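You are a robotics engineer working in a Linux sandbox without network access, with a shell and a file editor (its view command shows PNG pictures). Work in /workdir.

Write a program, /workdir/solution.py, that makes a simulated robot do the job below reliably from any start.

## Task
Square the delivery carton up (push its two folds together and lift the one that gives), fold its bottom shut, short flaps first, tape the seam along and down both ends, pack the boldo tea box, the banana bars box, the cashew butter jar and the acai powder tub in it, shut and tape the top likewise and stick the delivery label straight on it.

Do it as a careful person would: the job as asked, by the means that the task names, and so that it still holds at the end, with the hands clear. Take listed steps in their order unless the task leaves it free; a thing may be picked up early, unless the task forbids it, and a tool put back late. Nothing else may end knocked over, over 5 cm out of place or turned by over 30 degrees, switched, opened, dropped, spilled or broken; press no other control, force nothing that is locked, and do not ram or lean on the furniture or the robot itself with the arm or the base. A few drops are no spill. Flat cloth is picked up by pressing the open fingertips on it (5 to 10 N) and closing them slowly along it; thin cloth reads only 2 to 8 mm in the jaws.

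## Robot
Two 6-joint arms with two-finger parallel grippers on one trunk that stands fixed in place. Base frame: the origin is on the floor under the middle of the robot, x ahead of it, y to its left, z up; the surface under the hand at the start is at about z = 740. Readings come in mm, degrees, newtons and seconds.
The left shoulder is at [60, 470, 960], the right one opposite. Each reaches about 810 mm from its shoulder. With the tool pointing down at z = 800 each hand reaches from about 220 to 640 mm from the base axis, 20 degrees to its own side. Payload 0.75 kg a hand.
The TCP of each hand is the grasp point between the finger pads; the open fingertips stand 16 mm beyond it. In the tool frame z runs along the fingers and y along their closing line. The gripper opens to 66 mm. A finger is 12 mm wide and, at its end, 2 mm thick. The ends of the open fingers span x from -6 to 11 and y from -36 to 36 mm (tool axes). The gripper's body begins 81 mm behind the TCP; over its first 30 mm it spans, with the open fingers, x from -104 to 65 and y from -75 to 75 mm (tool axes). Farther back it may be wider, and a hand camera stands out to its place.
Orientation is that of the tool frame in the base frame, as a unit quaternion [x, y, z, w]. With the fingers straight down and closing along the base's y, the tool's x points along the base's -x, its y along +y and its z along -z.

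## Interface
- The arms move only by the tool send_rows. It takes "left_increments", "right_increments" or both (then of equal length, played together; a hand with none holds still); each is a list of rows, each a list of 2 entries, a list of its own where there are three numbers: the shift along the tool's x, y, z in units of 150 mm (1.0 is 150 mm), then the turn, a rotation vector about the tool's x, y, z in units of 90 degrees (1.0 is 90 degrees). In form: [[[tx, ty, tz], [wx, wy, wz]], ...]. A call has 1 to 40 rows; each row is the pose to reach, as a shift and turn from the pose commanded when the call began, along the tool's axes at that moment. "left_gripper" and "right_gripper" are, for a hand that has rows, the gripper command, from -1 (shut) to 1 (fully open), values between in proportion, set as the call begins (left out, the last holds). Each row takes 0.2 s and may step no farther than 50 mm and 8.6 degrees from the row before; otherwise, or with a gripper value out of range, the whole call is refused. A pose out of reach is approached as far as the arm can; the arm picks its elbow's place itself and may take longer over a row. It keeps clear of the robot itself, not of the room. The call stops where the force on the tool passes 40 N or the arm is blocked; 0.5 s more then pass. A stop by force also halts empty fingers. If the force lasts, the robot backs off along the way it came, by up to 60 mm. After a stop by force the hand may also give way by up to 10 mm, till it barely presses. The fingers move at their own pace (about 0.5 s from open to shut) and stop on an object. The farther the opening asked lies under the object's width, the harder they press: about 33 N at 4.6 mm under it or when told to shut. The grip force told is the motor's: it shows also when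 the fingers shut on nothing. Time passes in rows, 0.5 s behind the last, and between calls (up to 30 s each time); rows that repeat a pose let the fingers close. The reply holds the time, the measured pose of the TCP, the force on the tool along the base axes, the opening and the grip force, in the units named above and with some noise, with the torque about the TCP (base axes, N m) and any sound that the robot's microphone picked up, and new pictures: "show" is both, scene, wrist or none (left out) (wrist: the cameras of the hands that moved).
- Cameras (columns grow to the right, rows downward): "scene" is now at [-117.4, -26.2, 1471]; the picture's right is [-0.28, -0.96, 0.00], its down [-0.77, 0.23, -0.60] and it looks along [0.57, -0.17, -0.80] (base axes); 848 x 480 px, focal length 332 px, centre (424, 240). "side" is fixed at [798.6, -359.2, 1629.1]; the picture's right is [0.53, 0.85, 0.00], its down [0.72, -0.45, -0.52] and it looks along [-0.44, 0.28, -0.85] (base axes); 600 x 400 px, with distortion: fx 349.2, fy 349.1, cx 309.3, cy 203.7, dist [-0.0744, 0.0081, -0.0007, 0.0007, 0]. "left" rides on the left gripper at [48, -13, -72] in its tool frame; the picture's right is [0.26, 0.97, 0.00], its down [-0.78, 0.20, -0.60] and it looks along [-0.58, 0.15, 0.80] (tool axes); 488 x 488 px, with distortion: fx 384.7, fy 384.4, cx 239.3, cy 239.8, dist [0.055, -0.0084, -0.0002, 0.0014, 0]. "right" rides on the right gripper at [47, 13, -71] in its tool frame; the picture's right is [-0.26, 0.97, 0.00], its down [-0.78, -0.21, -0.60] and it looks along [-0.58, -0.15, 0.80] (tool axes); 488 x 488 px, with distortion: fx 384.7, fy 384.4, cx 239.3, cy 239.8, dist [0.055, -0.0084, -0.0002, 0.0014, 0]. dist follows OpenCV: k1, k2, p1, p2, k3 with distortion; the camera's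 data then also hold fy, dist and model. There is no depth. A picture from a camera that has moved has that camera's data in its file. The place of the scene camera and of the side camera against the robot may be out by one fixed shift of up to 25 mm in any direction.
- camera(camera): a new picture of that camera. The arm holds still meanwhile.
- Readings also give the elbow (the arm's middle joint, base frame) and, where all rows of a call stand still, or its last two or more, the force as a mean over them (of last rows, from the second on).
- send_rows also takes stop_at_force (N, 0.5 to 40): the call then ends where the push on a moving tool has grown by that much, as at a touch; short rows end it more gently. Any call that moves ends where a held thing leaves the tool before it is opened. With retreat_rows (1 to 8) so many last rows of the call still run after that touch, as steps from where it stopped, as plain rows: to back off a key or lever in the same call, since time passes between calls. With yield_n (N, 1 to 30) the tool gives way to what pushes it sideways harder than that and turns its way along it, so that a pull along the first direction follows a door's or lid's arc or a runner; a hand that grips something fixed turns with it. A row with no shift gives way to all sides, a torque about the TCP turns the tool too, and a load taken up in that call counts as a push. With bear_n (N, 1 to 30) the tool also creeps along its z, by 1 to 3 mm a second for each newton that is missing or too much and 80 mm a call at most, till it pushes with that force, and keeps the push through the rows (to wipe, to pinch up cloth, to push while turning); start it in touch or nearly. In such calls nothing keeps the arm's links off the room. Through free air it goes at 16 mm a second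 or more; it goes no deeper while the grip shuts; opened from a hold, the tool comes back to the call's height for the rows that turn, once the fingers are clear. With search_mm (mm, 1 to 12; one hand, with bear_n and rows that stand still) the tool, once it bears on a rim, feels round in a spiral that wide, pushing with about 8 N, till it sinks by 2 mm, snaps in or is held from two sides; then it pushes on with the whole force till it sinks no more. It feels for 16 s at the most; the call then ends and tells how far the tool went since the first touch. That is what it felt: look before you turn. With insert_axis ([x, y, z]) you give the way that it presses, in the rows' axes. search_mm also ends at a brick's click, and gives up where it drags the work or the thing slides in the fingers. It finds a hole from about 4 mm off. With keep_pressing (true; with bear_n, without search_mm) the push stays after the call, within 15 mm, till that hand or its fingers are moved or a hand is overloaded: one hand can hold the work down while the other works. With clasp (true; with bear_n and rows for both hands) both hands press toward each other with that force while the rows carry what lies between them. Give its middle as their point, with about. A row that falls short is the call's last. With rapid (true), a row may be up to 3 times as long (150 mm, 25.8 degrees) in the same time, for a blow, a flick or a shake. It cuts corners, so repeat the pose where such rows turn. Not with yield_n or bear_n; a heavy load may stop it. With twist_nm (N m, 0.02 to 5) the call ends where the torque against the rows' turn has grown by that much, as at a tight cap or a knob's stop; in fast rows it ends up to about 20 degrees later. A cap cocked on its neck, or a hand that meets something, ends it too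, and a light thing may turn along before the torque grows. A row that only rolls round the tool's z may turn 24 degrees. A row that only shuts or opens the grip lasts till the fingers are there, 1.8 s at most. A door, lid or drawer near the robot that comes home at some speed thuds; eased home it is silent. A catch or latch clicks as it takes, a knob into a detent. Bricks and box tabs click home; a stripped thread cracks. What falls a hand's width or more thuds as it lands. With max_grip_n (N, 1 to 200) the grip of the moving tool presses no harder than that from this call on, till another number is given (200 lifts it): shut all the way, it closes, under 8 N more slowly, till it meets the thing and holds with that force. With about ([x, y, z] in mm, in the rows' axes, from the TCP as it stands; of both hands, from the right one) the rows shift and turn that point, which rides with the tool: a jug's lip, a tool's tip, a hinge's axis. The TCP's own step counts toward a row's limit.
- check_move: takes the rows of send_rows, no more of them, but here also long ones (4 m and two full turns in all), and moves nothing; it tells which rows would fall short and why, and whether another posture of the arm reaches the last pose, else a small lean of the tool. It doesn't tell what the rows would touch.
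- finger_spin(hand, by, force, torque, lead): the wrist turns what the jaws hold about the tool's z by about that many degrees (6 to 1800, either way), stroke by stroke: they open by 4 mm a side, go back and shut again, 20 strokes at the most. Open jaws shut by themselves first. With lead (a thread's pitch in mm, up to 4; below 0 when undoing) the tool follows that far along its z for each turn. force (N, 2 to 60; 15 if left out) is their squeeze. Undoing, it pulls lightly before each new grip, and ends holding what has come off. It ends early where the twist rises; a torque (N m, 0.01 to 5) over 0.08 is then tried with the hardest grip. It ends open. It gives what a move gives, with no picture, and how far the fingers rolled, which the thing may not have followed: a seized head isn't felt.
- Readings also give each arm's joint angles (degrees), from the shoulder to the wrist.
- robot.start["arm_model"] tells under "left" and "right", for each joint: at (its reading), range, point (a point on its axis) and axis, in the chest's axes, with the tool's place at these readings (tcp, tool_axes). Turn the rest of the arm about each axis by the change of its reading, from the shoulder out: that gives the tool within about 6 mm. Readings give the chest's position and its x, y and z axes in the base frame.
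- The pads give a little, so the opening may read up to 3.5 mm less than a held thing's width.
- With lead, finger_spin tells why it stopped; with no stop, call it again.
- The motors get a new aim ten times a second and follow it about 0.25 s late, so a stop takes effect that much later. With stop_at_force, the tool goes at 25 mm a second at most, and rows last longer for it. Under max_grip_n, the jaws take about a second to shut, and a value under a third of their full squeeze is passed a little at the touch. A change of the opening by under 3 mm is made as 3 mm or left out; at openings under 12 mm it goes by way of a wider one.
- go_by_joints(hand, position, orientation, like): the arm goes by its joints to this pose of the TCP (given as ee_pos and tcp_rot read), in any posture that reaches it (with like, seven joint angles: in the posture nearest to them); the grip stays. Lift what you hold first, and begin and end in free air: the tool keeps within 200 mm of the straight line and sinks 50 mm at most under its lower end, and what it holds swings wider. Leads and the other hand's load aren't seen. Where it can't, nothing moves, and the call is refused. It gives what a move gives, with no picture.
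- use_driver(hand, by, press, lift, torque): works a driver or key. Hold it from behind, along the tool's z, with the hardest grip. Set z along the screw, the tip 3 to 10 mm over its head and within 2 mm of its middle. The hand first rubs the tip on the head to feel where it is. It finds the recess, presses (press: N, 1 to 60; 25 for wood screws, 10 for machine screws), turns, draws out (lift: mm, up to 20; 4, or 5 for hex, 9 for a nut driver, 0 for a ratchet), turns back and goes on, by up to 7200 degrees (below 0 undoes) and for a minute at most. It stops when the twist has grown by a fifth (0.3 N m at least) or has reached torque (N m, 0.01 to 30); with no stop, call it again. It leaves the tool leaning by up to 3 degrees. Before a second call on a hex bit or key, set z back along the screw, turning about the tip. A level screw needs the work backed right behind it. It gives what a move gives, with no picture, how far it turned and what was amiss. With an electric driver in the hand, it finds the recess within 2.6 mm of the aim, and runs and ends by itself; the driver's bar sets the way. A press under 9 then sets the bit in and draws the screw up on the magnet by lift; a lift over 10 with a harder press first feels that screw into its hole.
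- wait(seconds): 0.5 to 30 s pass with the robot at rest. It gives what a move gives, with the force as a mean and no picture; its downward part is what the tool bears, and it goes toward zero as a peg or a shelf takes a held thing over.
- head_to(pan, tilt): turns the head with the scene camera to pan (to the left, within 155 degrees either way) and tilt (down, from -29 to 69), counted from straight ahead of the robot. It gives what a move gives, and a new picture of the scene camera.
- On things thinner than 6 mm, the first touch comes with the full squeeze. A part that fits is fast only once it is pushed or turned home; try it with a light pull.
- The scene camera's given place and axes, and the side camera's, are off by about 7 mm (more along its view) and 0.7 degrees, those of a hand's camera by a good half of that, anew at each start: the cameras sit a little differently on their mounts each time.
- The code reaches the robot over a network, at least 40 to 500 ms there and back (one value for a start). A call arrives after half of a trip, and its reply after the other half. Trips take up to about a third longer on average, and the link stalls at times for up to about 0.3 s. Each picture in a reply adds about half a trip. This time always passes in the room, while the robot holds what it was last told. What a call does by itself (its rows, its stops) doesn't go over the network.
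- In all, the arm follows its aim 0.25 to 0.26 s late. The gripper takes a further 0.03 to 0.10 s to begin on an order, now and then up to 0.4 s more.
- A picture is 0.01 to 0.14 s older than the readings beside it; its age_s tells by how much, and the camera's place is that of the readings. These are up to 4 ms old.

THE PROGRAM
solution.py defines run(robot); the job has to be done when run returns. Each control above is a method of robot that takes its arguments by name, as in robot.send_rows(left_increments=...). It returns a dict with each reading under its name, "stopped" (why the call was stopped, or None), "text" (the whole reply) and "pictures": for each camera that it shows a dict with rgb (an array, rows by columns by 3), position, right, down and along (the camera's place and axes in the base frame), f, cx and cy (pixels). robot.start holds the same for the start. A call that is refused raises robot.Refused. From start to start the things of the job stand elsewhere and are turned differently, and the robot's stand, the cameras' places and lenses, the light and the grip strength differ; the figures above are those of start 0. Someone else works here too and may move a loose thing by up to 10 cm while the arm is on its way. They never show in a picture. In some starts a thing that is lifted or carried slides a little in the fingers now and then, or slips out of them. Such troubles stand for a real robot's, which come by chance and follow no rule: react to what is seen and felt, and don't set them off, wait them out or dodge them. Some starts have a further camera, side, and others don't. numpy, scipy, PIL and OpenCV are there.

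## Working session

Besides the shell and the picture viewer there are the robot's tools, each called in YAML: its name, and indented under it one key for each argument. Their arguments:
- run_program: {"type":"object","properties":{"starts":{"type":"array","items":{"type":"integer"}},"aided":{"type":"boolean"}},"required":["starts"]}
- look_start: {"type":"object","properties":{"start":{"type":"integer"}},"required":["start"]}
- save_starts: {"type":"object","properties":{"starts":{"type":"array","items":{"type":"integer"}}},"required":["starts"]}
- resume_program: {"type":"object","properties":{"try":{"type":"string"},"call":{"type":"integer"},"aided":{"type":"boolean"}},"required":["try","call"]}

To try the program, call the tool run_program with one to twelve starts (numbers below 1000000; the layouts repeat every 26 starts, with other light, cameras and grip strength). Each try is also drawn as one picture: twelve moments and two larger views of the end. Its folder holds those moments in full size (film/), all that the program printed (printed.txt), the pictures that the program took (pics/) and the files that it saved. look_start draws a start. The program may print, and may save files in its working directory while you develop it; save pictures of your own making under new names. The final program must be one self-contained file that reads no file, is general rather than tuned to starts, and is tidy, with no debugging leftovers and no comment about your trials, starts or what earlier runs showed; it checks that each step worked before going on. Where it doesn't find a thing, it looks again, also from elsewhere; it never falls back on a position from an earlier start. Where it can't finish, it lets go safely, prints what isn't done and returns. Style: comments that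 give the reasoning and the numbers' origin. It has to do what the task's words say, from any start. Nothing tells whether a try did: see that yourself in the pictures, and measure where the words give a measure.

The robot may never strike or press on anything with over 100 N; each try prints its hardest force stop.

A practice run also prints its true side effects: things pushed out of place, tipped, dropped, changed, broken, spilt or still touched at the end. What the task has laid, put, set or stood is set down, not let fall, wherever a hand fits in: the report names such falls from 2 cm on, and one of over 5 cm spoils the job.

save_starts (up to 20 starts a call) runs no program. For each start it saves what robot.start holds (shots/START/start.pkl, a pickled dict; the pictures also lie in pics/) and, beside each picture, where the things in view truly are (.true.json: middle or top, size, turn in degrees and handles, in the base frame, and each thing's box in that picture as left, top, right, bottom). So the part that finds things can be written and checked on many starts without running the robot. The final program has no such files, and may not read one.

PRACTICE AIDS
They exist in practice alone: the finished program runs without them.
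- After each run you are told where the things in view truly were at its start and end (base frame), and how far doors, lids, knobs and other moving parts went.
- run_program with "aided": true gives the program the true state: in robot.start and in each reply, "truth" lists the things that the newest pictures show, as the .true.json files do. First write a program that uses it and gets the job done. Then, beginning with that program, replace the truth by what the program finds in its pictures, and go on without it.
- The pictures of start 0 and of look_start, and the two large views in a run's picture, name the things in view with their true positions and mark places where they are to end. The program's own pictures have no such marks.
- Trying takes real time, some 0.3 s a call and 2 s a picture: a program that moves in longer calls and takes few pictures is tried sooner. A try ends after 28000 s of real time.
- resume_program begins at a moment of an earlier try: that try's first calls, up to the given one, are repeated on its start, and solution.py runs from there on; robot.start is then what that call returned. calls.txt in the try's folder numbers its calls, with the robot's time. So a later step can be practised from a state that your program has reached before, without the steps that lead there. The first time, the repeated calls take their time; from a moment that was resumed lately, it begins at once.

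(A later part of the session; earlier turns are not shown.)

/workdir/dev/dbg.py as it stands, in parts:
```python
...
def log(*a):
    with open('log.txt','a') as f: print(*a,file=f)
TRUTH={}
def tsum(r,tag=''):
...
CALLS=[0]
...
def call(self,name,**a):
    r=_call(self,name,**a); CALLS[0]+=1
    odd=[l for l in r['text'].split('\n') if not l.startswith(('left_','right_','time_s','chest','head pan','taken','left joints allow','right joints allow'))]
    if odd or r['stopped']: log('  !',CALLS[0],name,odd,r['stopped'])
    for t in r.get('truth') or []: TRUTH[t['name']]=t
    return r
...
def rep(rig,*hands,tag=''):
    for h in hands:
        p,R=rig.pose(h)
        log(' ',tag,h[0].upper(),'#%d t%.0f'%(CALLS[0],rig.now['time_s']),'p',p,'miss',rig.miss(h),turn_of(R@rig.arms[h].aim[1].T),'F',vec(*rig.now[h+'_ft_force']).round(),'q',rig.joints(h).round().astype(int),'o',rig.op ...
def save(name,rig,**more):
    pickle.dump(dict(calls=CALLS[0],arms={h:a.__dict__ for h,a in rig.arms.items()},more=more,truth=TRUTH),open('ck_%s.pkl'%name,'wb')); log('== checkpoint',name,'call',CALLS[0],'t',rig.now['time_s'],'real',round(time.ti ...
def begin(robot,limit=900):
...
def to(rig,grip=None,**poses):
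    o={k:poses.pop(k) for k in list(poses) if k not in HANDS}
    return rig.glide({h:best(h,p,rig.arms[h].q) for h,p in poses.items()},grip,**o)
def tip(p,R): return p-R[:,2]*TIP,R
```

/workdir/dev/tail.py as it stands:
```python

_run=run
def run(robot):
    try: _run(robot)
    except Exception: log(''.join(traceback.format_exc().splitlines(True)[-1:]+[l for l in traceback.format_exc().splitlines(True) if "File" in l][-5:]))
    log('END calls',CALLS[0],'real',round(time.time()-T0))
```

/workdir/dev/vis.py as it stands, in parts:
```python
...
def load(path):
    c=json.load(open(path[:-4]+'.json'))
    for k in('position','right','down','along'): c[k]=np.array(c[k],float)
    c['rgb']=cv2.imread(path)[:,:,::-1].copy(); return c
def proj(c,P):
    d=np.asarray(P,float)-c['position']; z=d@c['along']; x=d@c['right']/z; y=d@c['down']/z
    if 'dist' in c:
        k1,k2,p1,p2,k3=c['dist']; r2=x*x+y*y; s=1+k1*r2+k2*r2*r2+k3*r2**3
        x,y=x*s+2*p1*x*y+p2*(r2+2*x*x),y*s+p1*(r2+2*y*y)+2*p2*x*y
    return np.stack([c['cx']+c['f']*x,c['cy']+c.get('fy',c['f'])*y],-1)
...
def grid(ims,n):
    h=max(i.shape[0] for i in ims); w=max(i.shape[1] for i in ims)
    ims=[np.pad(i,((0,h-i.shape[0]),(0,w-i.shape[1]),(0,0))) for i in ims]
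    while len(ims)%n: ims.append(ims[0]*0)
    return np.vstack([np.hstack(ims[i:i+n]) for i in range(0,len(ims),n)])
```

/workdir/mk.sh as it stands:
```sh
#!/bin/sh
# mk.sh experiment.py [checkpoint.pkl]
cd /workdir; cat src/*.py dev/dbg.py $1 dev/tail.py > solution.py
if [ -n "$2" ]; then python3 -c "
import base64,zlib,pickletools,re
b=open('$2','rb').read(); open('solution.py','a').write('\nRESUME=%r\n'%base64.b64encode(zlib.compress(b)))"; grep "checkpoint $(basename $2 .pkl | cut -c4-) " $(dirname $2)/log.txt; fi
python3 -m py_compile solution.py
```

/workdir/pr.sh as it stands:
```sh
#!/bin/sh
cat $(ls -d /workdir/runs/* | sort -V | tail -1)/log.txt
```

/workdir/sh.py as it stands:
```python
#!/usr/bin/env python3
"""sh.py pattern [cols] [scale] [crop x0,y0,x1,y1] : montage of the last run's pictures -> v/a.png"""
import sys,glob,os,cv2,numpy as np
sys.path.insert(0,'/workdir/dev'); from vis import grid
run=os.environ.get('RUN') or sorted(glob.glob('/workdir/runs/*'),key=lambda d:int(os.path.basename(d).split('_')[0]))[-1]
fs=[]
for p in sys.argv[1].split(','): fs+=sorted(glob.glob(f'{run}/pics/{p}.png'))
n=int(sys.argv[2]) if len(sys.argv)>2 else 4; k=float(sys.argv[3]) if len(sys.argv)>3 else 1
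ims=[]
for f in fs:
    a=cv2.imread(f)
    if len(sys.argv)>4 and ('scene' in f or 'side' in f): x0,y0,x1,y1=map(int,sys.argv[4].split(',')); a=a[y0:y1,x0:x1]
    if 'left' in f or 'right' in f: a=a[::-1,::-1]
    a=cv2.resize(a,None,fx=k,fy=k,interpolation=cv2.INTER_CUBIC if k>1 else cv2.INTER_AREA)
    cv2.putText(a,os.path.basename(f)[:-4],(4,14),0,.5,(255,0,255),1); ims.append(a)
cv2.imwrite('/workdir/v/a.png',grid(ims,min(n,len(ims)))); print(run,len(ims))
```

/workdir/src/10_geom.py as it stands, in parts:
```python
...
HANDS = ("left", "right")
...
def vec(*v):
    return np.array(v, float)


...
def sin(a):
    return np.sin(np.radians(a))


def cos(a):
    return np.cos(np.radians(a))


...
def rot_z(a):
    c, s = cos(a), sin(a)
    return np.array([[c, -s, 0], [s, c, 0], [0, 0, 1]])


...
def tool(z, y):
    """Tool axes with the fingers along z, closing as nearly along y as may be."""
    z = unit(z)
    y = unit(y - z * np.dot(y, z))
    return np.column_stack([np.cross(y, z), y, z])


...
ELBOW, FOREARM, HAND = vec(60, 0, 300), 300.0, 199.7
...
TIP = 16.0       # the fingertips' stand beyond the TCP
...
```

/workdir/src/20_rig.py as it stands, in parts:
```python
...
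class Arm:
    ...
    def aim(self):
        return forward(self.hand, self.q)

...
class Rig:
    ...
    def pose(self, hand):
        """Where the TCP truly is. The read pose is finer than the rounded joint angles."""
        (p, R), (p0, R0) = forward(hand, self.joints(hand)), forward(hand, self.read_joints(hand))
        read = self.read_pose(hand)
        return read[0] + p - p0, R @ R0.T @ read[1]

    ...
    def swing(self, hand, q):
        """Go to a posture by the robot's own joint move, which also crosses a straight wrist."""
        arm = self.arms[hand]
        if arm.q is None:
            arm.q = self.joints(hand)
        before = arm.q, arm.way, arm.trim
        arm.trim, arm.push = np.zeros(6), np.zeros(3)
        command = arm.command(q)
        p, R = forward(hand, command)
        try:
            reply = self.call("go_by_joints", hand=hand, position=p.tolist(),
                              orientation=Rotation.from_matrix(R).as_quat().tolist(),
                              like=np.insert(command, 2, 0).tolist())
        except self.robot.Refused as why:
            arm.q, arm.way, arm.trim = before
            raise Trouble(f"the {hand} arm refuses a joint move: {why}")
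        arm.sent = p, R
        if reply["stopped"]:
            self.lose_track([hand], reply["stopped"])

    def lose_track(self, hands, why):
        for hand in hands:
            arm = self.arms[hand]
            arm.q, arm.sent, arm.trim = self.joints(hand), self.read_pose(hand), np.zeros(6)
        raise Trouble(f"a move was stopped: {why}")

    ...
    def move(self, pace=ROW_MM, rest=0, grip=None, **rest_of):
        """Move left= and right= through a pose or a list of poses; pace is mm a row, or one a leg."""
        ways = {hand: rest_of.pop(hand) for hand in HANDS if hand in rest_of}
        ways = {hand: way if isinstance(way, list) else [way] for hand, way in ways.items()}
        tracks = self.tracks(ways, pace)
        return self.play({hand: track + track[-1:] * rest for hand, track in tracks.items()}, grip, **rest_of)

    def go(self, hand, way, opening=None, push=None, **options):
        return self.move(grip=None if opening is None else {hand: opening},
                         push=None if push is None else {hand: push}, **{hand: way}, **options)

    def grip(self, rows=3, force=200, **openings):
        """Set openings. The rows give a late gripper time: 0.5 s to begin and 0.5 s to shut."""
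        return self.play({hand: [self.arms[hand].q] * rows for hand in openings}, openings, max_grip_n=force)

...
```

```bash
cd /workdir
cat >> dev/dbg.py <<'E'
def lean(d,a,near=Y):
    z=d*sin(a)-Z*cos(a); y=d*cos(a)+Z*sin(a); return tool(z,y if y@near>0 else -y)
E
cat > dev/e6.py <<'E'
def run(robot):
    rig,m=begin(robot); C,e=m['C'],m['e']; n=np.cross(Z,e)
    RL=lean(rot_z(25)@e,42,Y); RR=lean(-e,42,Y)
    L=lambda s,z:tip(C+e*s+Z*z,RL); Rr=lambda s,z:tip(C+e*s+Z*z,RR)
    def tips(tag):
        o=[]
        for h in HANDS:
            p,R=rig.pose(h); t=p+R[:,2]*TIP-C; o+=[h[0],vec(t@e,t@n,t[2]),vec(*rig.now[h+'_ft_force']).round()]
        log(tag,CALLS[0],*o)
    arc=lambda a,r=150:Rr(112+r*cos(a),2.3+r*sin(a))
    for a in(35,50,70,90):
        F=10 if a<60 else 5; u=-e*cos(a*.4)-Z*sin(a*.4)
        rig.move(left=L(-112,1),right=arc(a),pace=15,push=dict(left=e*F,right=u*F))
    rig.go('right',Rr(190,140),pace=15,show='scene'); tsum(rig.now,'released')
    rig.call('wait',seconds=5); tsum(rig.call('camera',camera='side'),'5s')
    for a in(105,120):
        rig.go('right',arc(a,135),pace=15,show='scene'); tips(a); tsum(rig.now,a)
        rig.go('right',Rr(170,130),pace=15,show='scene'); tsum(rig.now,'released')
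        if TRUTH['delivery carton left wall']['now']>85: break
    rig.move(left=L(-150,100),right=Rr(170,130),show='scene'); tsum(rig.now)
    save('square',rig,C=C,e=e)
    C=vec(*TRUTH['delivery carton back wall']['centre']); C[2]=740
    D=tool(-Z,Y)
    def P(sg,a,r=60): return tip(C+e*sg*(112-r*sin(a)+5*cos(a))+n*(-47-r*cos(a)-5*sin(a))+Z*80,lean(-sg*e,35))
    rig.move(left=P(-1,-20),right=P(1,-20))
    for a in(20,45):
        rig.move(left=P(-1,a),right=P(1,a),pace=12,show='scene'); tips(a); tsum(rig.now,a)
        rig.move(left=P(-1,-10),right=P(1,-10),pace=12,show='scene'); tsum(rig.now,'released')
E
./mk.sh dev/e6.py runs/013_start0/ck_open20.pkl
```

```text
== checkpoint open20 call 29 t 42.4 real 73
```

resume_program:
  try: "013_start0"
  call: 29
  aided: true

```text
start 0: the program ran to its end; ended at 75 s after 17 calls; force stops 0; side effects: none; picture: runs/014_start0/film.png
truly, at the start (base frame, mm): boldo tea box middle [259.0, 185.0, 770.0], turned 67.0 degrees; delivery carton inside top [339.0, -188.0, 818.0], turned -92.0 degrees; banana bars box middle [415.0, 50.0, 761.0], turned -15.0 degrees; cashew butter jar middle [389.0, 217.0, 773.0], turned 52.0 degrees; acai powder tub middle [558.0, -55.0, 777.0], turned 93.0 degrees; delivery label middle [535.0, 95.0, 815.0], turned -87.0 degrees; label feeder middle [561.0, 96.0, 777.0], turned -87.0 degrees; delivery carton back wall middle [379.0, -339.0, 751.0], turned to 178.0 degrees (shut 90.0, open 0.0); delivery carton back top flap middle [467.0, -342.0, 751.0], turned to 0.0 degrees (shut 90.0, open 0.0); delivery carton back bottom flap middle [290.0, -336.0, 751.0], turned to 0.0 degrees (shut 90.0, open 0.0); delivery carton left bottom flap middle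 [300.0, -152.0, 748.0], turned to 0.0 degrees (shut 90.0, open 0.0); delivery carton left wall middle [385.0, -154.0, 748.0], turned to 2.0 degrees (shut 90.0, open 0.0); delivery carton front top flap middle [472.0, -193.0, 742.0], turned to 0.0 degrees (shut 90.0, open 0.0); delivery carton front bottom flap middle [295.0, -187.0, 742.0], turned to 0.0 degrees (shut 90.0, open 0.0); delivery carton left top flap middle [470.0, -157.0, 748.0], turned to 0.0 degrees (shut 90.0, open 0.0); leaflet middle [736.0, -259.0, 873.0], turned -87.0 degrees
truly, at the end (base frame, mm): delivery carton middle [398.0, -76.0, 742.0], turned -93.0 degrees; boldo tea box middle [259.0, 185.0, 770.0], turned 67.0 degrees; delivery carton inside top [354.0, -74.0, 818.0], turned -93.0 degrees; banana bars box middle [428.0, 300.0, 761.0], turned -14.0 degrees; cashew butter jar middle [389.0, 217.0, 773.0], turned 52.0 degrees; acai powder tub middle [558.0, -55.0, 777.0], turned 93.0 degrees; delivery label middle [535.0, 95.0, 815.0], turned -87.0 degrees; delivery carton left bottom flap middle [316.0, -28.0, 779.0], turned to 0.6 degrees (shut 90.0, open 0.0); delivery carton front bottom flap middle [309.0, -71.0, 742.0], turned to 0.0 degrees (shut 90.0, open 0.0); delivery carton right bottom flap middle [304.0, -249.0, 776.0], turned to -0.0 degrees (shut 90.0, open 0.0); delivery carton left wall middle [400.0, -32.0, 779.0], turned to 26.8 degrees (shut 90.0, open 0.0); delivery carton back bottom flap middle [302.0, -205.0, 813.0], turned to 0.2 degrees (shut 90.0, open 0.0); delivery carton back wall middle [391.0, -210.0, 813.0], turned to 153.2 degrees (shut 90.0, open 0.0); delivery carton left top flap middle [485.0, -36.0, 779.0], turned to 0.0 degrees (shut 90.0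, open 0.0); delivery carton right top flap middle [474.0, -258.0, 776.0], turned to -0.0 degrees (shut 90.0, open 0.0); delivery carton front top flap middle [487.0, -81.0, 742.0], turned to 0.0 degrees (shut 90.0, open 0.0)
truly, parts that move: delivery carton back wall turns from 90 (shut) to 0 (open) degrees: 178 at the start, 89.4 to 178 on the way, 153.2 at the end; delivery carton back top flap turns from 90 (shut) to 0 (open) degrees: 0 at the start, 0 to 0 on the way, 0 at the end; delivery carton back bottom flap turns from 90 (shut) to 0 (open) degrees: 0 at the start, 0 to 0.2 on the way, 0.2 at the end; delivery carton left bottom flap turns from 90 (shut) to 0 (open) degrees: 0 at the start, 0 to 0.6 on the way, 0.6 at the end; delivery carton left wall turns from 90 (shut) to 0 (open) degrees: 2 at the start, 2 to 90.6 on the way, 26.8 at the end; delivery carton front top flap turns from 90 (shut) to 0 (open) degrees: 0 at the start, 0 to 0 on the way, 0 at the end; delivery carton front bottom flap turns from 90 (shut) to 0 (open) degrees: 0 at the start, 0 to 0 on the way, 0 at the end; delivery carton left top flap turns from 90 (shut) to 0 (open) degrees: 0 at the start, 0 to 0 on the way, 0 at the end
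```

```bash
cd /workdir; ./pr.sh; ./sh.py '*scene' 4 1.2 250,60,560,330
```

```text
  TRUE released in[342, -78, 818] y-90 C[387, -78, 742] y-90 tilt0 W=33 B:l0,r0,f0,b0 T:l0,r?,f?,b0 
  TRUE 5s in[342, -78, 818] y-90 C[387, -78, 742] y-90 tilt0 W=32 B:l0,r0,f?,b0 T:l0,r0,f?,b0 
105 37 l [-107.9   -5.4   -0. ] [-2.  4.  4.] r [ 76.   -1.8 131.7] [-6. -5.  3.]
  TRUE 105 in[342, -78, 818] y-90 C[387, -78, 742] y-90 tilt0 W=31 B:l0,r?,f0,b0 T:l0,r?,f0,b0 
  TRUE released in[342, -78, 818] y-90 C[387, -78, 742] y-90 tilt0 W=31 B:l0,r0,f?,b0 T:l0,r0,f?,b0 
120 39 l [-107.9   -5.5   -0. ] [-2.  3.  2.] r [ 45.1  -1.1 119.2] [-7. -6.  2.]
  TRUE 120 in[342, -78, 818] y-90 C[387, -79, 742] y-90 tilt0 W=31 B:l0,r?,f0,b0 T:l0,r?,f0,b0 
  TRUE released in[342, -78, 818] y-90 C[387, -79, 742] y-90 tilt0 W=31 B:l0,r0,f?,b0 T:l0,r0,f?,b0 
  TRUE  in[342, -78, 818] y-90 C[387, -79, 742] y-90 tilt0 W=31 B:l0,r0,f?,b0 T:l0,r0,f?,b0 
== checkpoint square call 41 t 66.5 real 102
20 43 l [-108.8  -93.    73.9] [-6. 21.  4.] r [ 105.9 -103.2   76.5] [ -5. -12.   1.]
  TRUE 20 in[355, -74, 820] y-93 C[400, -77, 743] y-93 tilt1 W=27 B:l0,r0,f0,b0 T:l0,r?,f0,b? 
  TRUE released in[354, -74, 818] y-93 C[398, -76, 742] y-93 tilt0 W=27 B:l0,r0,f0,b0 T:l0,r?,f0,b? 
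45 45 l [-74.8 -93.3  79.9] [-6. 12.  2.] r [ 73.  -93.5  80.5] [-6. -3.  3.]
  TRUE 45 in[354, -74, 818] y-93 C[398, -76, 742] y-93 tilt0 W=27 B:l0,r0,f0,b0 T:l?,r0,f?,b0 
  TRUE released in[354, -74, 818] y-93 C[398, -76, 742] y-93 tilt0 W=26 B:l0,r0,f0,b0 T:l0,r0,f?,b? 
END calls 46 real 119
/workdir/runs/014_start0 11
```

View /workdir/v/a.png

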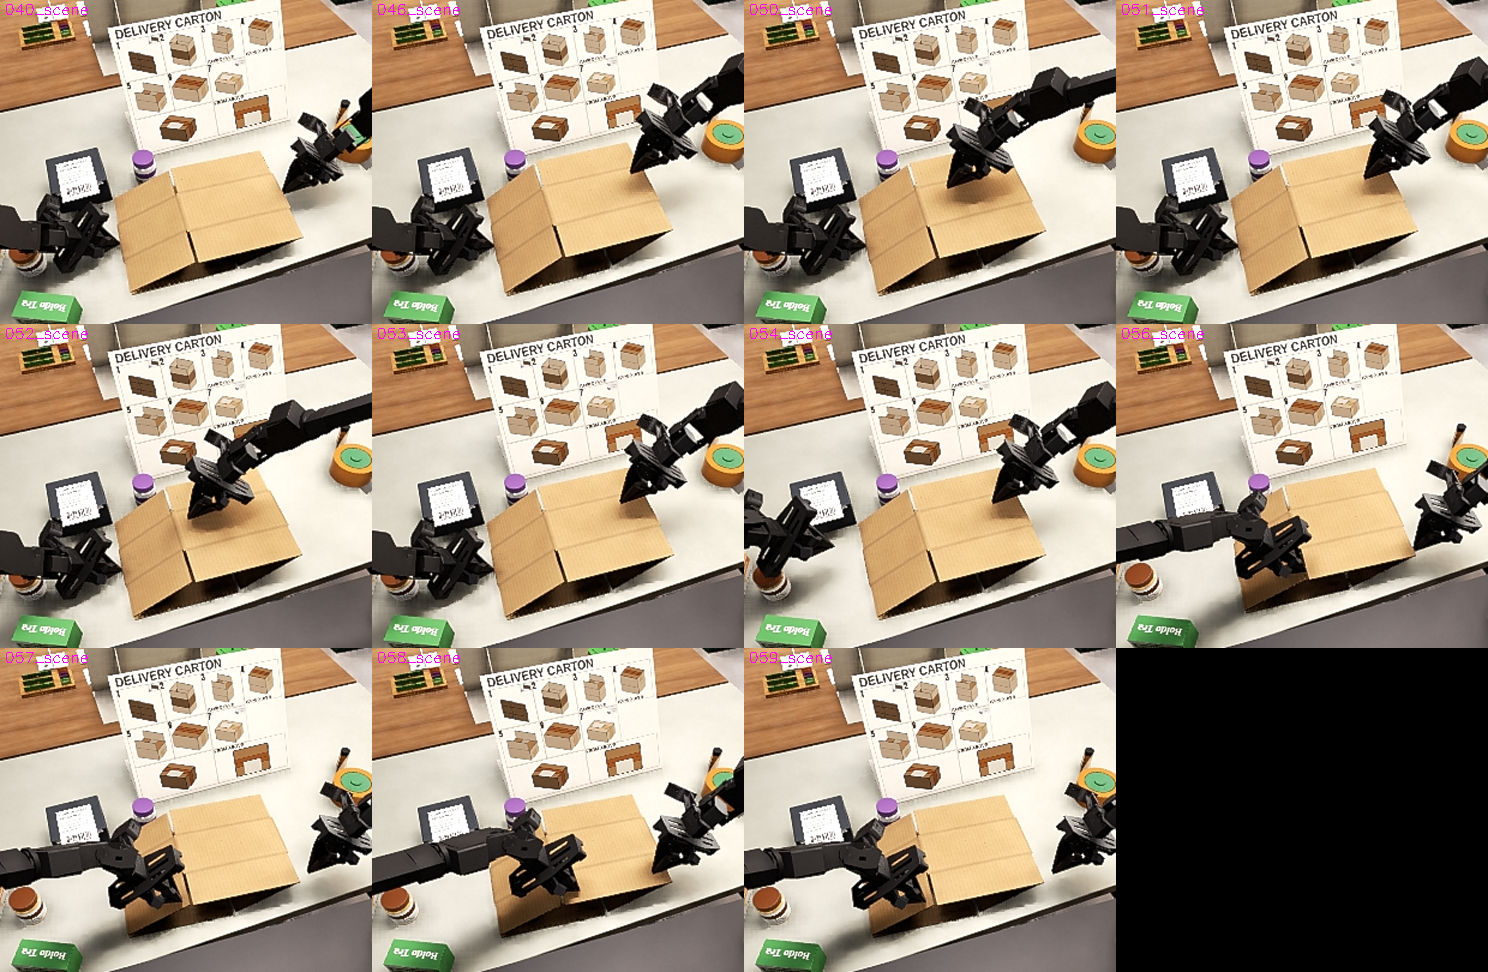

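```bash
cd /workdir; cat > dev/e7.py <<'E'
def run(robot):
    rig,m=begin(robot); C,e=m['C'],m['e']; n=np.cross(Z,e)
    RL=lean(rot_z(25)@e,42,Y); RR=lean(-e,42,Y)
    L=lambda s,z:tip(C+e*s+Z*z,RL); Rr=lambda s,z:tip(C+e*s+Z*z,RR)
    def tips(tag):
        o=[]
        for h in HANDS:
            p,R=rig.pose(h); t=p+R[:,2]*TIP-C; o+=[h[0],vec(t@e,t@n,t[2]),vec(*rig.now[h+'_ft_force']).round()]
        log(tag,CALLS[0],*o)
    arc=lambda a,r=150:Rr(112+r*cos(a),2.3+r*sin(a))
    for a in(35,50,70,90):
        F=10 if a<60 else 5; u=-e*cos(a*.4)-Z*sin(a*.4)
        rig.move(left=L(-112,1),right=arc(a),pace=15,push=dict(left=e*F,right=u*F))
    rig.move(left=L(-150,60),right=arc(90),push=dict(right=-5*Z),show='scene'); tsum(rig.now)
    save('held90',rig,C=C,e=e)
    b=vec(*TRUTH['delivery carton back wall']['centre']); e2=rot_z(TRUTH['delivery carton inside']['yaw'])@X; n2=np.cross(Z,e2); b[2]=740
    H=tool(rot_z(-15)@n2*cos(8)-Z*sin(8),Y)
    def P(a,r=40,back=0): return tip(b-e2*(112-r*sin(a)+4*cos(a))+n2*(-47-r*cos(a)-4*sin(a)-back)+Z*85,H)
    rig.go('left',tip(b-e2*190-n2*130+Z*200,RL))
    to(rig,left=(P(-90,70,70)[0]+Z*70,H)); rep(rig,'left')
    rig.go('left',[P(-30,70)],show='scene'); tsum(rig.now)
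    for top in(30,60,90,120):
        way=[P(a,65 if a<50 else 50 if a<100 else 35) for a in range(0,top+1,15)]
        rig.go('left',way,pace=12,show='scene'); tips(top); tsum(rig.now,top)
        rig.go('left',way[::-1]+[P(-30,70)],pace=20,show='scene'); tsum(rig.now,'released')
    rig.call('wait',seconds=15); tsum(rig.call('camera',camera='scene'),'15s')
    save('flap',rig,C=C,e=e)
E
./mk.sh dev/e7.py runs/013_start0/ck_open20.pkl
```

```text
== checkpoint open20 call 29 t 42.4 real 73
```

resume_program:
  try: "013_start0"
  call: 29
  aided: true

```text
start 0: the program ran to its end; ended at 83 s after 19 calls; force stops 0; side effects: ord carton right is still touched; ord carton back is still touched; picture: runs/015_start0/film.png
truly, at the start (base frame, mm): boldo tea box middle [259.0, 185.0, 770.0], turned 67.0 degrees; delivery carton inside top [339.0, -188.0, 818.0], turned -92.0 degrees; banana bars box middle [415.0, 50.0, 761.0], turned -15.0 degrees; cashew butter jar middle [389.0, 217.0, 773.0], turned 52.0 degrees; acai powder tub middle [558.0, -55.0, 777.0], turned 93.0 degrees; delivery label middle [535.0, 95.0, 815.0], turned -87.0 degrees; label feeder middle [561.0, 96.0, 777.0], turned -87.0 degrees; delivery carton back wall middle [379.0, -339.0, 751.0], turned to 178.0 degrees (shut 90.0, open 0.0); delivery carton back top flap middle [467.0, -342.0, 751.0], turned to 0.0 degrees (shut 90.0, open 0.0); delivery carton back bottom flap middle [290.0, -336.0, 751.0], turned to 0.0 degrees (shut 90.0, open 0.0); delivery carton left bottom flap middle [300.0, -152.0, 748.0], turned to 0.0 degrees (shut 90.0, open 0.0); delivery carton left wall middle [385.0, -154.0, 748.0], turned to 2.0 degrees (shut 90.0, open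 0.0); delivery carton front top flap middle [472.0, -193.0, 742.0], turned to 0.0 degrees (shut 90.0, open 0.0); delivery carton front bottom flap middle [295.0, -187.0, 742.0], turned to 0.0 degrees (shut 90.0, open 0.0); delivery carton left top flap middle [470.0, -157.0, 748.0], turned to 0.0 degrees (shut 90.0, open 0.0); leaflet middle [736.0, -259.0, 873.0], turned -87.0 degrees
truly, at the end (base frame, mm): delivery carton middle [391.0, -76.0, 742.0], turned -90.0 degrees; boldo tea box middle [259.0, 185.0, 770.0], turned 67.0 degrees; delivery carton inside top [346.0, -76.0, 818.0], turned -90.0 degrees; banana bars box middle [428.0, 300.0, 761.0], turned -14.0 degrees; cashew butter jar middle [389.0, 217.0, 773.0], turned 52.0 degrees; acai powder tub middle [558.0, -55.0, 777.0], turned 93.0 degrees; delivery label middle [535.0, 95.0, 815.0], turned -87.0 degrees; delivery carton right wall middle [391.0, -185.0, 819.0], turned to 91.5 degrees (shut 90.0, open 0.0); delivery carton right bottom flap middle [306.0, -185.0, 819.0], turned to -0.0 degrees (shut 90.0, open 0.0); delivery carton back wall middle [391.0, -71.0, 895.0], turned to 88.5 degrees (shut 90.0, open 0.0); delivery carton right top flap middle [476.0, -185.0, 819.0], turned to -0.0 degrees (shut 90.0, open 0.0); delivery carton back bottom flap middle [302.0, -71.0, 895.0], turned to 0.0 degrees (shut 90.0, open 0.0); delivery carton back top flap middle [480.0, -72.0, 895.0], turned to 0.0 degrees (shut 90.0, open 0.0); delivery carton front bottom flap middle [302.0, -76.0, 742.0], turned to 0.0 degrees (shut 90.0, open 0.0); delivery carton front top flap middle [480.0, -76.0, 742.0], turned to 0.1 degrees (shut 90.0, open 0.0); delivery carton left wall middle [391.0, 38.0,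 819.0], turned to 91.5 degrees (shut 90.0, open 0.0)
truly, parts that move: delivery carton back wall turns from 90 (shut) to 0 (open) degrees: 178 at the start, 88.4 to 178 on the way, 88.5 at the end; delivery carton back top flap turns from 90 (shut) to 0 (open) degrees: 0 at the start, 0 to 0 on the way, 0 at the end; delivery carton back bottom flap turns from 90 (shut) to 0 (open) degrees: 0 at the start, 0 to 0 on the way, 0 at the end; delivery carton left bottom flap turns from 90 (shut) to 0 (open) degrees: 0 at the start, 0 to 0 on the way, 0 at the end; delivery carton left wall turns from 90 (shut) to 0 (open) degrees: 2 at the start, 2 to 91.6 on the way, 91.5 at the end; delivery carton front top flap turns from 90 (shut) to 0 (open) degrees: 0 at the start, 0 to 0.1 on the way, 0.1 at the end; delivery carton front bottom flap turns from 90 (shut) to 0 (open) degrees: 0 at the start, 0 to 0 on the way, 0 at the end; delivery carton left top flap turns from 90 (shut) to 0 (open) degrees: 0 at the start, 0 to 0 on the way, 0 at the end
```

```bash
cd /workdir; ./pr.sh; ./sh.py '*scene' 4 1 200,100,530,380
```

```text
  TRUE  in[346, -76, 818] y-90 C[391, -76, 742] y-90 tilt0 W=91 B:l0,r0,f?,b0 T:l0,r0,f?,b0 
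== checkpoint held90 call 34 t 48.8 real 24
   L #37 t55 p [262.3 113.4 898.2] miss [-0.4 -0.7  1. ] [-0.2  0.1 -0. ] F [1. 5. 5.] q [ 88  26 130  77 -76 -20] o 0.0
  ! 38 send_rows ["left hand out of reach, approached as far as the arm can: row 1 (row 1: the arm would meet the robot's body; short by 22.0 mm and 0.0 degrees)"] None
  TRUE  in[346, -76, 818] y-90 C[391, -76, 742] y-90 tilt0 W=91 B:l0,r0,f0,b0 T:l?,r0,f?,b0 
  ! 39 send_rows ["left hand out of reach, approached as far as the arm can: row 1 (row 1: the arm would meet the robot's body; short by 12.0 mm and 1.0 degrees)"] None
30 39 l [-170.5 -115.9  141.7] [-1.  5.  4.] r [109.7   0.4 152.8] [-3. -2.  7.]
  TRUE 30 in[346, -76, 818] y-90 C[391, -76, 742] y-90 tilt0 W=91 B:l0,r0,f0,b0 T:l?,r0,f?,b0 
  TRUE released in[346, -76, 818] y-90 C[391, -76, 742] y-90 tilt0 W=91 B:l0,r0,f0,b0 T:l?,r0,f?,b0 
  ! 41 send_rows ["left hand out of reach, approached as far as the arm can: row 1 (row 1: the arm would meet the robot's body; short by 7.0 mm and 0.0 degrees)"] None
60 41 l [-229.1 -119.5  146. ] [1. 4. 3.] r [109.7   0.5 152.8] [-2. -2.  7.]
  TRUE 60 in[346, -76, 818] y-90 C[391, -76, 742] y-90 tilt0 W=91 B:l0,r0,f0,b0 T:l?,r0,f?,b0 
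  TRUE released in[346, -76, 818] y-90 C[391, -76, 742] y-90 tilt0 W=91 B:l0,r0,f0,b0 T:l?,r0,f0,b0 
  ! 43 send_rows ["left hand out of reach, approached as far as the arm can: row 1 (row 1: the arm would meet the robot's body; short by 4.0 mm and 0.0 degrees)"] None
90 43 l [-300.2 -152.9  147.4] [1. 3. 4.] r [109.7   0.5 152.8] [-3. -2.  8.]
  TRUE 90 in[346, -76, 818] y-90 C[391, -76, 742] y-90 tilt0 W=91 B:l0,r0,f0,b0 T:l?,r0,f0,b0 
  ! 44 send_rows ["left hand out of reach, approached as far as the arm can: row 8 (row 8: the arm would meet the robot's body; short by 14.0 mm and 0.0 degrees)"] None
  TRUE released in[346, -76, 818] y-90 C[391, -76, 742] y-90 tilt0 W=91 B:l?,r0,f0,b0 T:l?,r0,f0,b0 
  ! 45 send_rows ["left hand out of reach, approached as far as the arm can: row 1 (row 1: the arm would meet the robot's body; short by 3.0 mm and 0.0 degrees)"] None
120 45 l [-328.3 -219.   147.4] [0. 3. 4.] r [109.7   0.6 152.8] [-3. -2.  7.]
  TRUE 120 in[346, -76, 818] y-90 C[391, -76, 742] y-90 tilt0 W=91 B:l?,r0,f0,b0 T:l?,r0,f0,b0 
  ! 46 send_rows ["left hand out of reach, approached as far as the arm can: row 3 (row 3: the arm would meet the robot's body; short by 19.0 mm and 1.0 degrees)"] None
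  TRUE released in[346, -76, 818] y-90 C[391, -76, 742] y-90 tilt0 W=91 B:l?,r0,f0,b0 T:l?,r0,f0,b0 
  TRUE 15s in[346, -76, 818] y-90 C[391, -76, 742] y-90 tilt0 W=91 B:l?,r0,f0,b0 T:l?,r0,f0,b0 
== checkpoint flap call 48 t 82.7 real 125
END calls 48 real 125
/workdir/runs/015_start0 12
```

View /workdir/v/a.png

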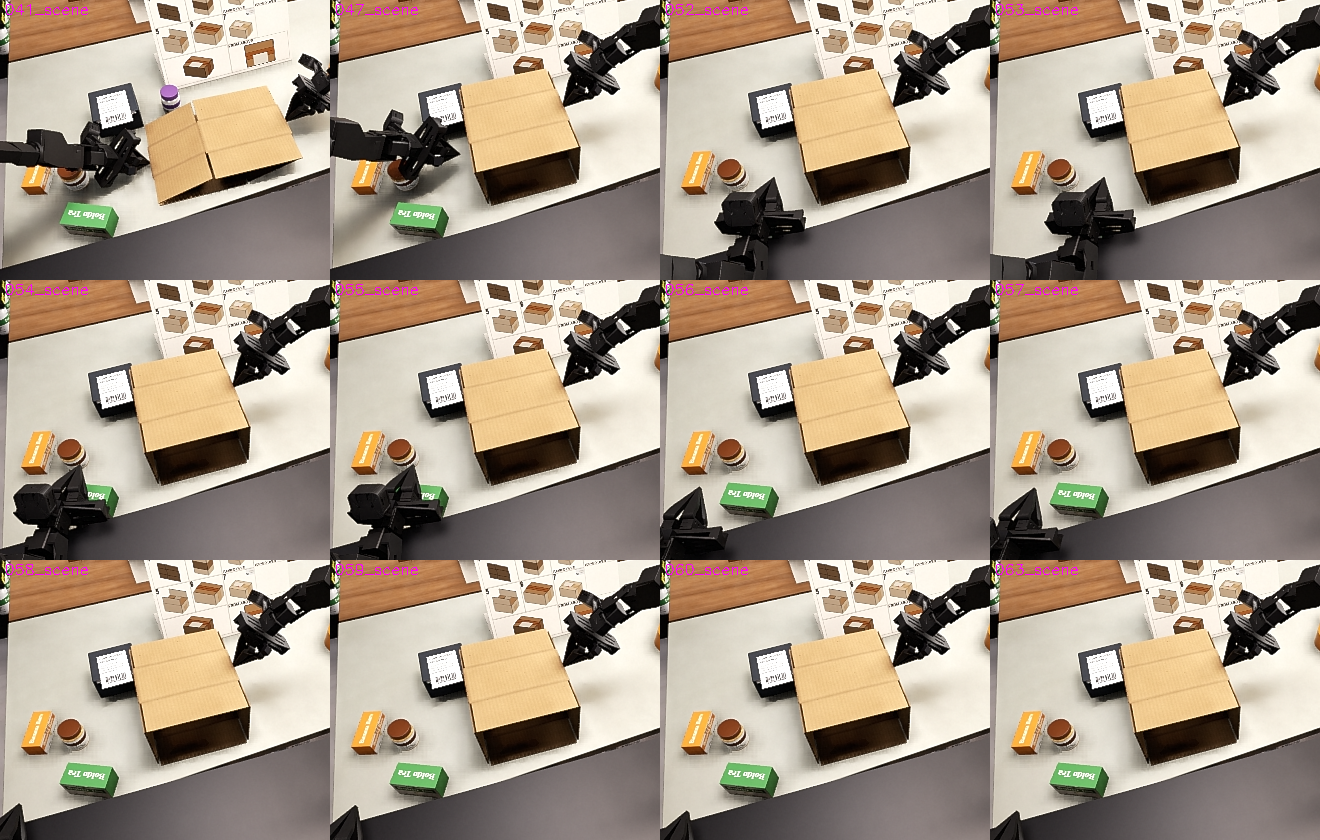

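```bash
cd /workdir; python3 - <<'E'
import re
s=open('src/20_rig.py').read()
s=s.replace('''            if reply["stopped"]:
                self.lose_track(tracks, reply["stopped"])
''','''            if reply["stopped"] or "out of reach" in reply["text"]:
                self.lose_track(tracks, reply["stopped"] or "a row fell short")
''')
open('src/20_rig.py','w').write(s)
E
cat >> dev/dbg.py <<'E'
def tips(rig,tag,C=np.zeros(3),e=X):
    o=[]; n=np.cross(Z,e)
    for h in HANDS:
        p,R=rig.pose(h); t=p+R[:,2]*TIP-C; o+=[h[0],vec(t@e,t@n,t[2]),vec(*rig.now[h+'_ft_force']).round()]
    log(tag,CALLS[0],*o)
E
cat > dev/e8.py <<'E'
def run(robot):
    rig,m=begin(robot); C,e=m['C'],m['e']
    b=vec(*TRUTH['delivery carton back bottom flap']['pivot']); e=rot_z(TRUTH['delivery carton inside']['yaw'])@X; n=np.cross(Z,e)
    def P(a,r=62):
        t=max(10,a-70); H=tool(n*sin(t)-Z*cos(t)+.3*e,Y)
        return tip(b-e*30+n*(-r*cos(a)-5*sin(a))+Z*(-r*sin(a)+5*cos(a)),H)
    rig.go('left',(rig.arms['left'].aim[0]+Z*150,rig.arms['left'].aim[1]))
    rig.go('left',P(-30))
    for top in(20,45,70,90,110,130):
        way=[P(a) for a in np.linspace(0,top,7)]
        rig.go('left',way,pace=15,show='scene'); tips(rig,top,b,e); log(TRUTH['delivery carton back bottom flap']['now'])
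        rig.go('left',way[::-1]+[P(-30)],pace=20,show='scene'); tsum(rig.now,'released');log(TRUTH['delivery carton back bottom flap']['now'])
    rig.call('wait',seconds=15); tsum(rig.call('camera',camera='scene'),'15s')
    rig.go('left',way,pace=15); rig.call('wait',seconds=20)
    rig.go('left',way[::-1]+[P(-30)],pace=20,show='scene'); tsum(rig.now,'released after 20s')
    save('flap',rig,C=C,e=e)
    cam=rig.now['pictures']['scene']; c=vec(*cam['position']); al=vec(*cam['along']); ri=vec(*cam['right']); dn=vec(*cam['down'])
    out=[]
    for y,o in((dn,0),(dn,66),(-al,0)):
        to(rig,left=(c+al*400+ri*60,tool(ri,-y)),grip=dict(left=o)); rig.grip(left=o)
        r=rig.call('camera',camera='scene'); out.append((rig.pose('left'),r['pictures']['scene']))
    pickle.dump(out,open('hand.pkl','wb'))
E
./mk.sh dev/e8.py runs/015_start0/ck_held90.pkl
```

```text
== checkpoint held90 call 34 t 48.8 real 24
```

resume_program:
  try: "015_start0"
  call: 34
  aided: true

```text
start 0: the program ran to its end; ended at 148 s after 29 calls; force stops 0; side effects: ord carton right is still touched; ord carton back is still touched; picture: runs/016_start0/film.png
truly, at the start (base frame, mm): boldo tea box middle [259.0, 185.0, 770.0], turned 67.0 degrees; delivery carton inside top [339.0, -188.0, 818.0], turned -92.0 degrees; banana bars box middle [415.0, 50.0, 761.0], turned -15.0 degrees; cashew butter jar middle [389.0, 217.0, 773.0], turned 52.0 degrees; acai powder tub middle [558.0, -55.0, 777.0], turned 93.0 degrees; delivery label middle [535.0, 95.0, 815.0], turned -87.0 degrees; label feeder middle [561.0, 96.0, 777.0], turned -87.0 degrees; delivery carton back wall middle [379.0, -339.0, 751.0], turned to 178.0 degrees (shut 90.0, open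 0.0); delivery carton back top flap middle [467.0, -342.0, 751.0], turned to 0.0 degrees (shut 90.0, open 0.0); delivery carton back bottom flap middle [290.0, -336.0, 751.0], turned to 0.0 degrees (shut 90.0, open 0.0); delivery carton left bottom flap middle [300.0, -152.0, 748.0], turned to 0.0 degrees (shut 90.0, open 0.0); delivery carton left wall middle [385.0, -154.0, 748.0], turned to 2.0 degrees (shut 90.0, open 0.0); delivery carton front top flap middle [472.0, -193.0, 742.0], turned to 0.0 degrees (shut 90.0, open 0.0); delivery carton front bottom flap middle [295.0, -187.0, 742.0], turned to 0.0 degrees (shut 90.0, open 0.0); delivery carton left top flap middle [470.0, -157.0, 748.0], turned to 0.0 degrees (shut 90.0, open 0.0); leaflet middle [736.0, -259.0, 873.0], turned -87.0 degrees
truly, at the end (base frame, mm): delivery carton middle [393.0, -75.0, 742.0], turned -89.0 degrees; boldo tea box middle [259.0, 185.0, 770.0], turned 67.0 degrees; delivery carton inside top [348.0, -75.0, 818.0], turned -89.0 degrees; banana bars box middle [428.0, 300.0, 761.0], turned -14.0 degrees; cashew butter jar middle [389.0, 217.0, 773.0], turned 52.0 degrees; acai powder tub middle [558.0, -55.0, 777.0], turned 93.0 degrees; delivery label middle [536.0, 95.0, 815.0], turned -86.0 degrees; delivery carton right wall middle [394.0, -187.0, 819.0], turned to 89.7 degrees (shut 90.0, open 0.0); delivery carton right bottom flap middle [309.0, -188.0, 818.0], turned to -0.0 degrees (shut 90.0, open 0.0); delivery carton back wall middle [393.0, -76.0, 895.0], turned to 90.3 degrees (shut 90.0, open 0.0); delivery carton right top flap middle [479.0, -186.0, 818.0], turned to -0.0 degrees (shut 90.0, open 0.0); delivery carton back bottom flap middle [327.0, -76.0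, 861.0], turned to 65.7 degrees (shut 90.0, open 0.0); delivery carton back top flap middle [482.0, -74.0, 895.0], turned to 0.0 degrees (shut 90.0, open 0.0); delivery carton front bottom flap middle [304.0, -76.0, 742.0], turned to 0.1 degrees (shut 90.0, open 0.0); delivery carton front top flap middle [482.0, -74.0, 742.0], turned to 0.1 degrees (shut 90.0, open 0.0); delivery carton left wall middle [391.0, 37.0, 819.0], turned to 89.7 degrees (shut 90.0, open 0.0)
truly, parts that move: delivery carton back wall turns from 90 (shut) to 0 (open) degrees: 178 at the start, 88.4 to 178 on the way, 90.3 at the end; delivery carton back top flap turns from 90 (shut) to 0 (open) degrees: 0 at the start, 0 to 0 on the way, 0 at the end; delivery carton back bottom flap turns from 90 (shut) to 0 (open) degrees: 0 at the start, 0 to 110.7 on the way, 65.7 at the end; delivery carton left bottom flap turns from 90 (shut) to 0 (open) degrees: 0 at the start, 0 to 12.5 on the way, 1.2 at the end; delivery carton left wall turns from 90 (shut) to 0 (open) degrees: 2 at the start, 2 to 91.6 on the way, 89.7 at the end; delivery carton front top flap turns from 90 (shut) to 0 (open) degrees: 0 at the start, 0 to 0.1 on the way, 0.1 at the end; delivery carton front bottom flap turns from 90 (shut) to 0 (open) degrees: 0 at the start, 0 to 0.1 on the way, 0.1 at the end; delivery carton left top flap turns from 90 (shut) to 0 (open) degrees: 0 at the start, 0 to 0 on the way, 0 at the end
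```

```bash
cd /workdir; ./pr.sh
```

```text
20 37 l [-30.2 -60.9 -12.5] [-1.  1.  9.] r [109.2  46.9  -2.1] [-3. -4.  8.]
12.4
  TRUE released in[346, -76, 818] y-90 C[391, -76, 742] y-90 tilt0 W=91 B:l0,r0,f0,b1 T:l?,r0,f?,b0 
1.6
45 39 l [-30.3 -50.5 -36.5] [-6. 10.  7.] r [109.5  47.5  -2.1] [-3. -4.  8.]
38.8
  TRUE released in[346, -76, 818] y-90 C[391, -76, 742] y-90 tilt0 W=91 B:l0,r0,f0,b17 T:l?,r0,f?,b0 
17.0
70 41 l [-22.2 -40.8 -52.8] [-8.  8.  5.] r [110.2  48.2  -2.2] [-2. -3.  7.]
55.7
  TRUE released in[347, -76, 818] y-90 C[392, -76, 742] y-90 tilt0 W=91 B:l0,r0,f0,b26 T:l?,r0,f?,b0 
26.3
90 43 l [-22.6 -23.1 -61.8] [  2. -13.  -2.] r [110.2  48.2  -2.1] [-5. -4.  6.]
73.7
  TRUE released in[347, -76, 818] y-90 C[392, -76, 742] y-90 tilt0 W=91 B:l0,r0,f0,b36 T:l?,r0,f?,b0 
36.2
110 45 l [-13.   -8.3 -47.5] [-8.  1. 16.] r [111.2  49.4  -2. ] [-4. -4.  6.]
85.2
  TRUE released in[347, -76, 818] y-90 C[392, -75, 742] y-90 tilt0 W=90 B:l1,r0,f0,b43 T:l?,r0,f?,b0 
43.2
130 47 l [ -4.7   2.3 -29.7] [-11.   2.  22.] r [113.7  51.3  -2.3] [-4. -6.  7.]
100.6
  TRUE released in[348, -76, 818] y-89 C[393, -75, 742] y-89 tilt0 W=89 B:l1,r0,f0,b51 T:l?,r0,f?,b0 
51.5
  TRUE 15s in[348, -76, 818] y-89 C[393, -75, 742] y-89 tilt0 W=89 B:l1,r0,f0,b51 T:l?,r0,f?,b0 
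  TRUE released after 20s in[348, -76, 818] y-89 C[393, -75, 742] y-89 tilt0 W=89 B:l1,r0,f0,b65 T:l?,r0,f?,b0 
== checkpoint flap call 53 t 134.9 real 331
END calls 63 real 373
```

```bash
cd /workdir
cat > dev/hand.py <<'E'
import pickle,sys,numpy as np,cv2
sys.path.insert(0,'dev'); from vis import *
D=pickle.load(open('runs/016_start0/hand.pkl','rb')); ims=[]
for k,((p,R),c) in enumerate(D):
    for n in('position','right','down','along'): c[n]=np.array(c[n],float)
    ax=0 if k==2 else 1
    zz,yy=np.meshgrid(np.arange(-260,40,.5),np.arange(-120,100,.5))
    uv=proj(c,p+zz[...,None]*R[:,2]+yy[...,None]*R[:,ax]).astype(np.float32)
    a=cv2.remap(c['rgb'][:,:,::-1].copy(),uv[...,0],uv[...,1],cv2.INTER_CUBIC); a=(255*(a/255.)**.6).astype(np.uint8)
    for z in range(-240,40,20):
        for y in range(-100,100,20): cv2.circle(a,(2*(z+260),2*(y+120)),1,(0,0,255) if z and y else (0,255,0),-1)
        if z%40==0: cv2.putText(a,str(z),(2*(z+260)-12,12),0,.4,(255,0,0))
    ims.append(a)
cv2.imwrite('v/a.png',grid(ims,2))
E
python3 dev/hand.py; cp runs/016_start0/hand.pkl data/
```

```text
(no output)
```

View /workdir/v/a.png

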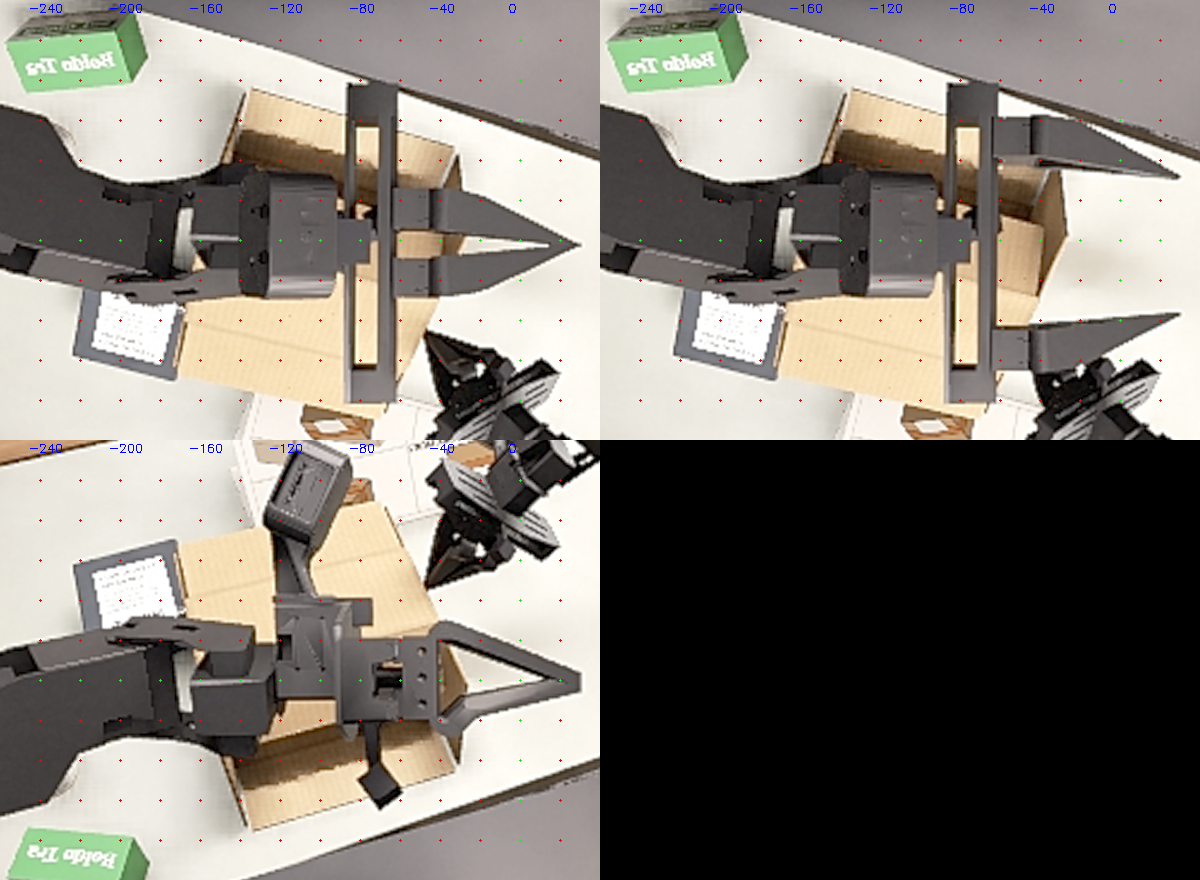

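```bash
cd /workdir
for d in runs/*; do echo $d $(ls $d/pics 2>/dev/null | grep -c right.png); done; ls v pics | head -40; grep -h -o "'name': 'tape gun[^}]*}\|\"name\": \"tape[^}]*}" -r shots/[0-3]/pics/*.true.json | head; python3 -c "
import json,glob
for s in range(26):
    T={}
    for f in glob.glob(f'shots/{s}/pics/*.true.json'):
        for t in json.load(open(f))['things']:
            if 'tape' in t['name']: T[t['name']]=t
    if s<3: print(T)
    else: print([(t['centre'][:2],t['yaw']) for t in T.values()],end=' ')
"
```

```text
runs/003_start0 0
runs/004_start0 0
runs/005_start0 0
runs/006_start0 37
runs/007_start0 1
runs/008_start0 1
runs/009_start0 1
runs/010_start0 1
runs/011_start0 1
runs/012_start0 2
runs/013_start0 1
runs/014_start0 0
runs/015_start0 0
runs/016_start0 0
pics:

v:
a.png
b.png
m0.png
m1.png
m2.png
{}
{}
{}
[] [] [] [] [] [] [([538.0, -516.0], 16.0)] [] [] [] [] [] [] [] [] [] [] [] [] [([325.0, -679.0], -8.0)] [([401.0, -657.0], 9.0)] [] [] 
```

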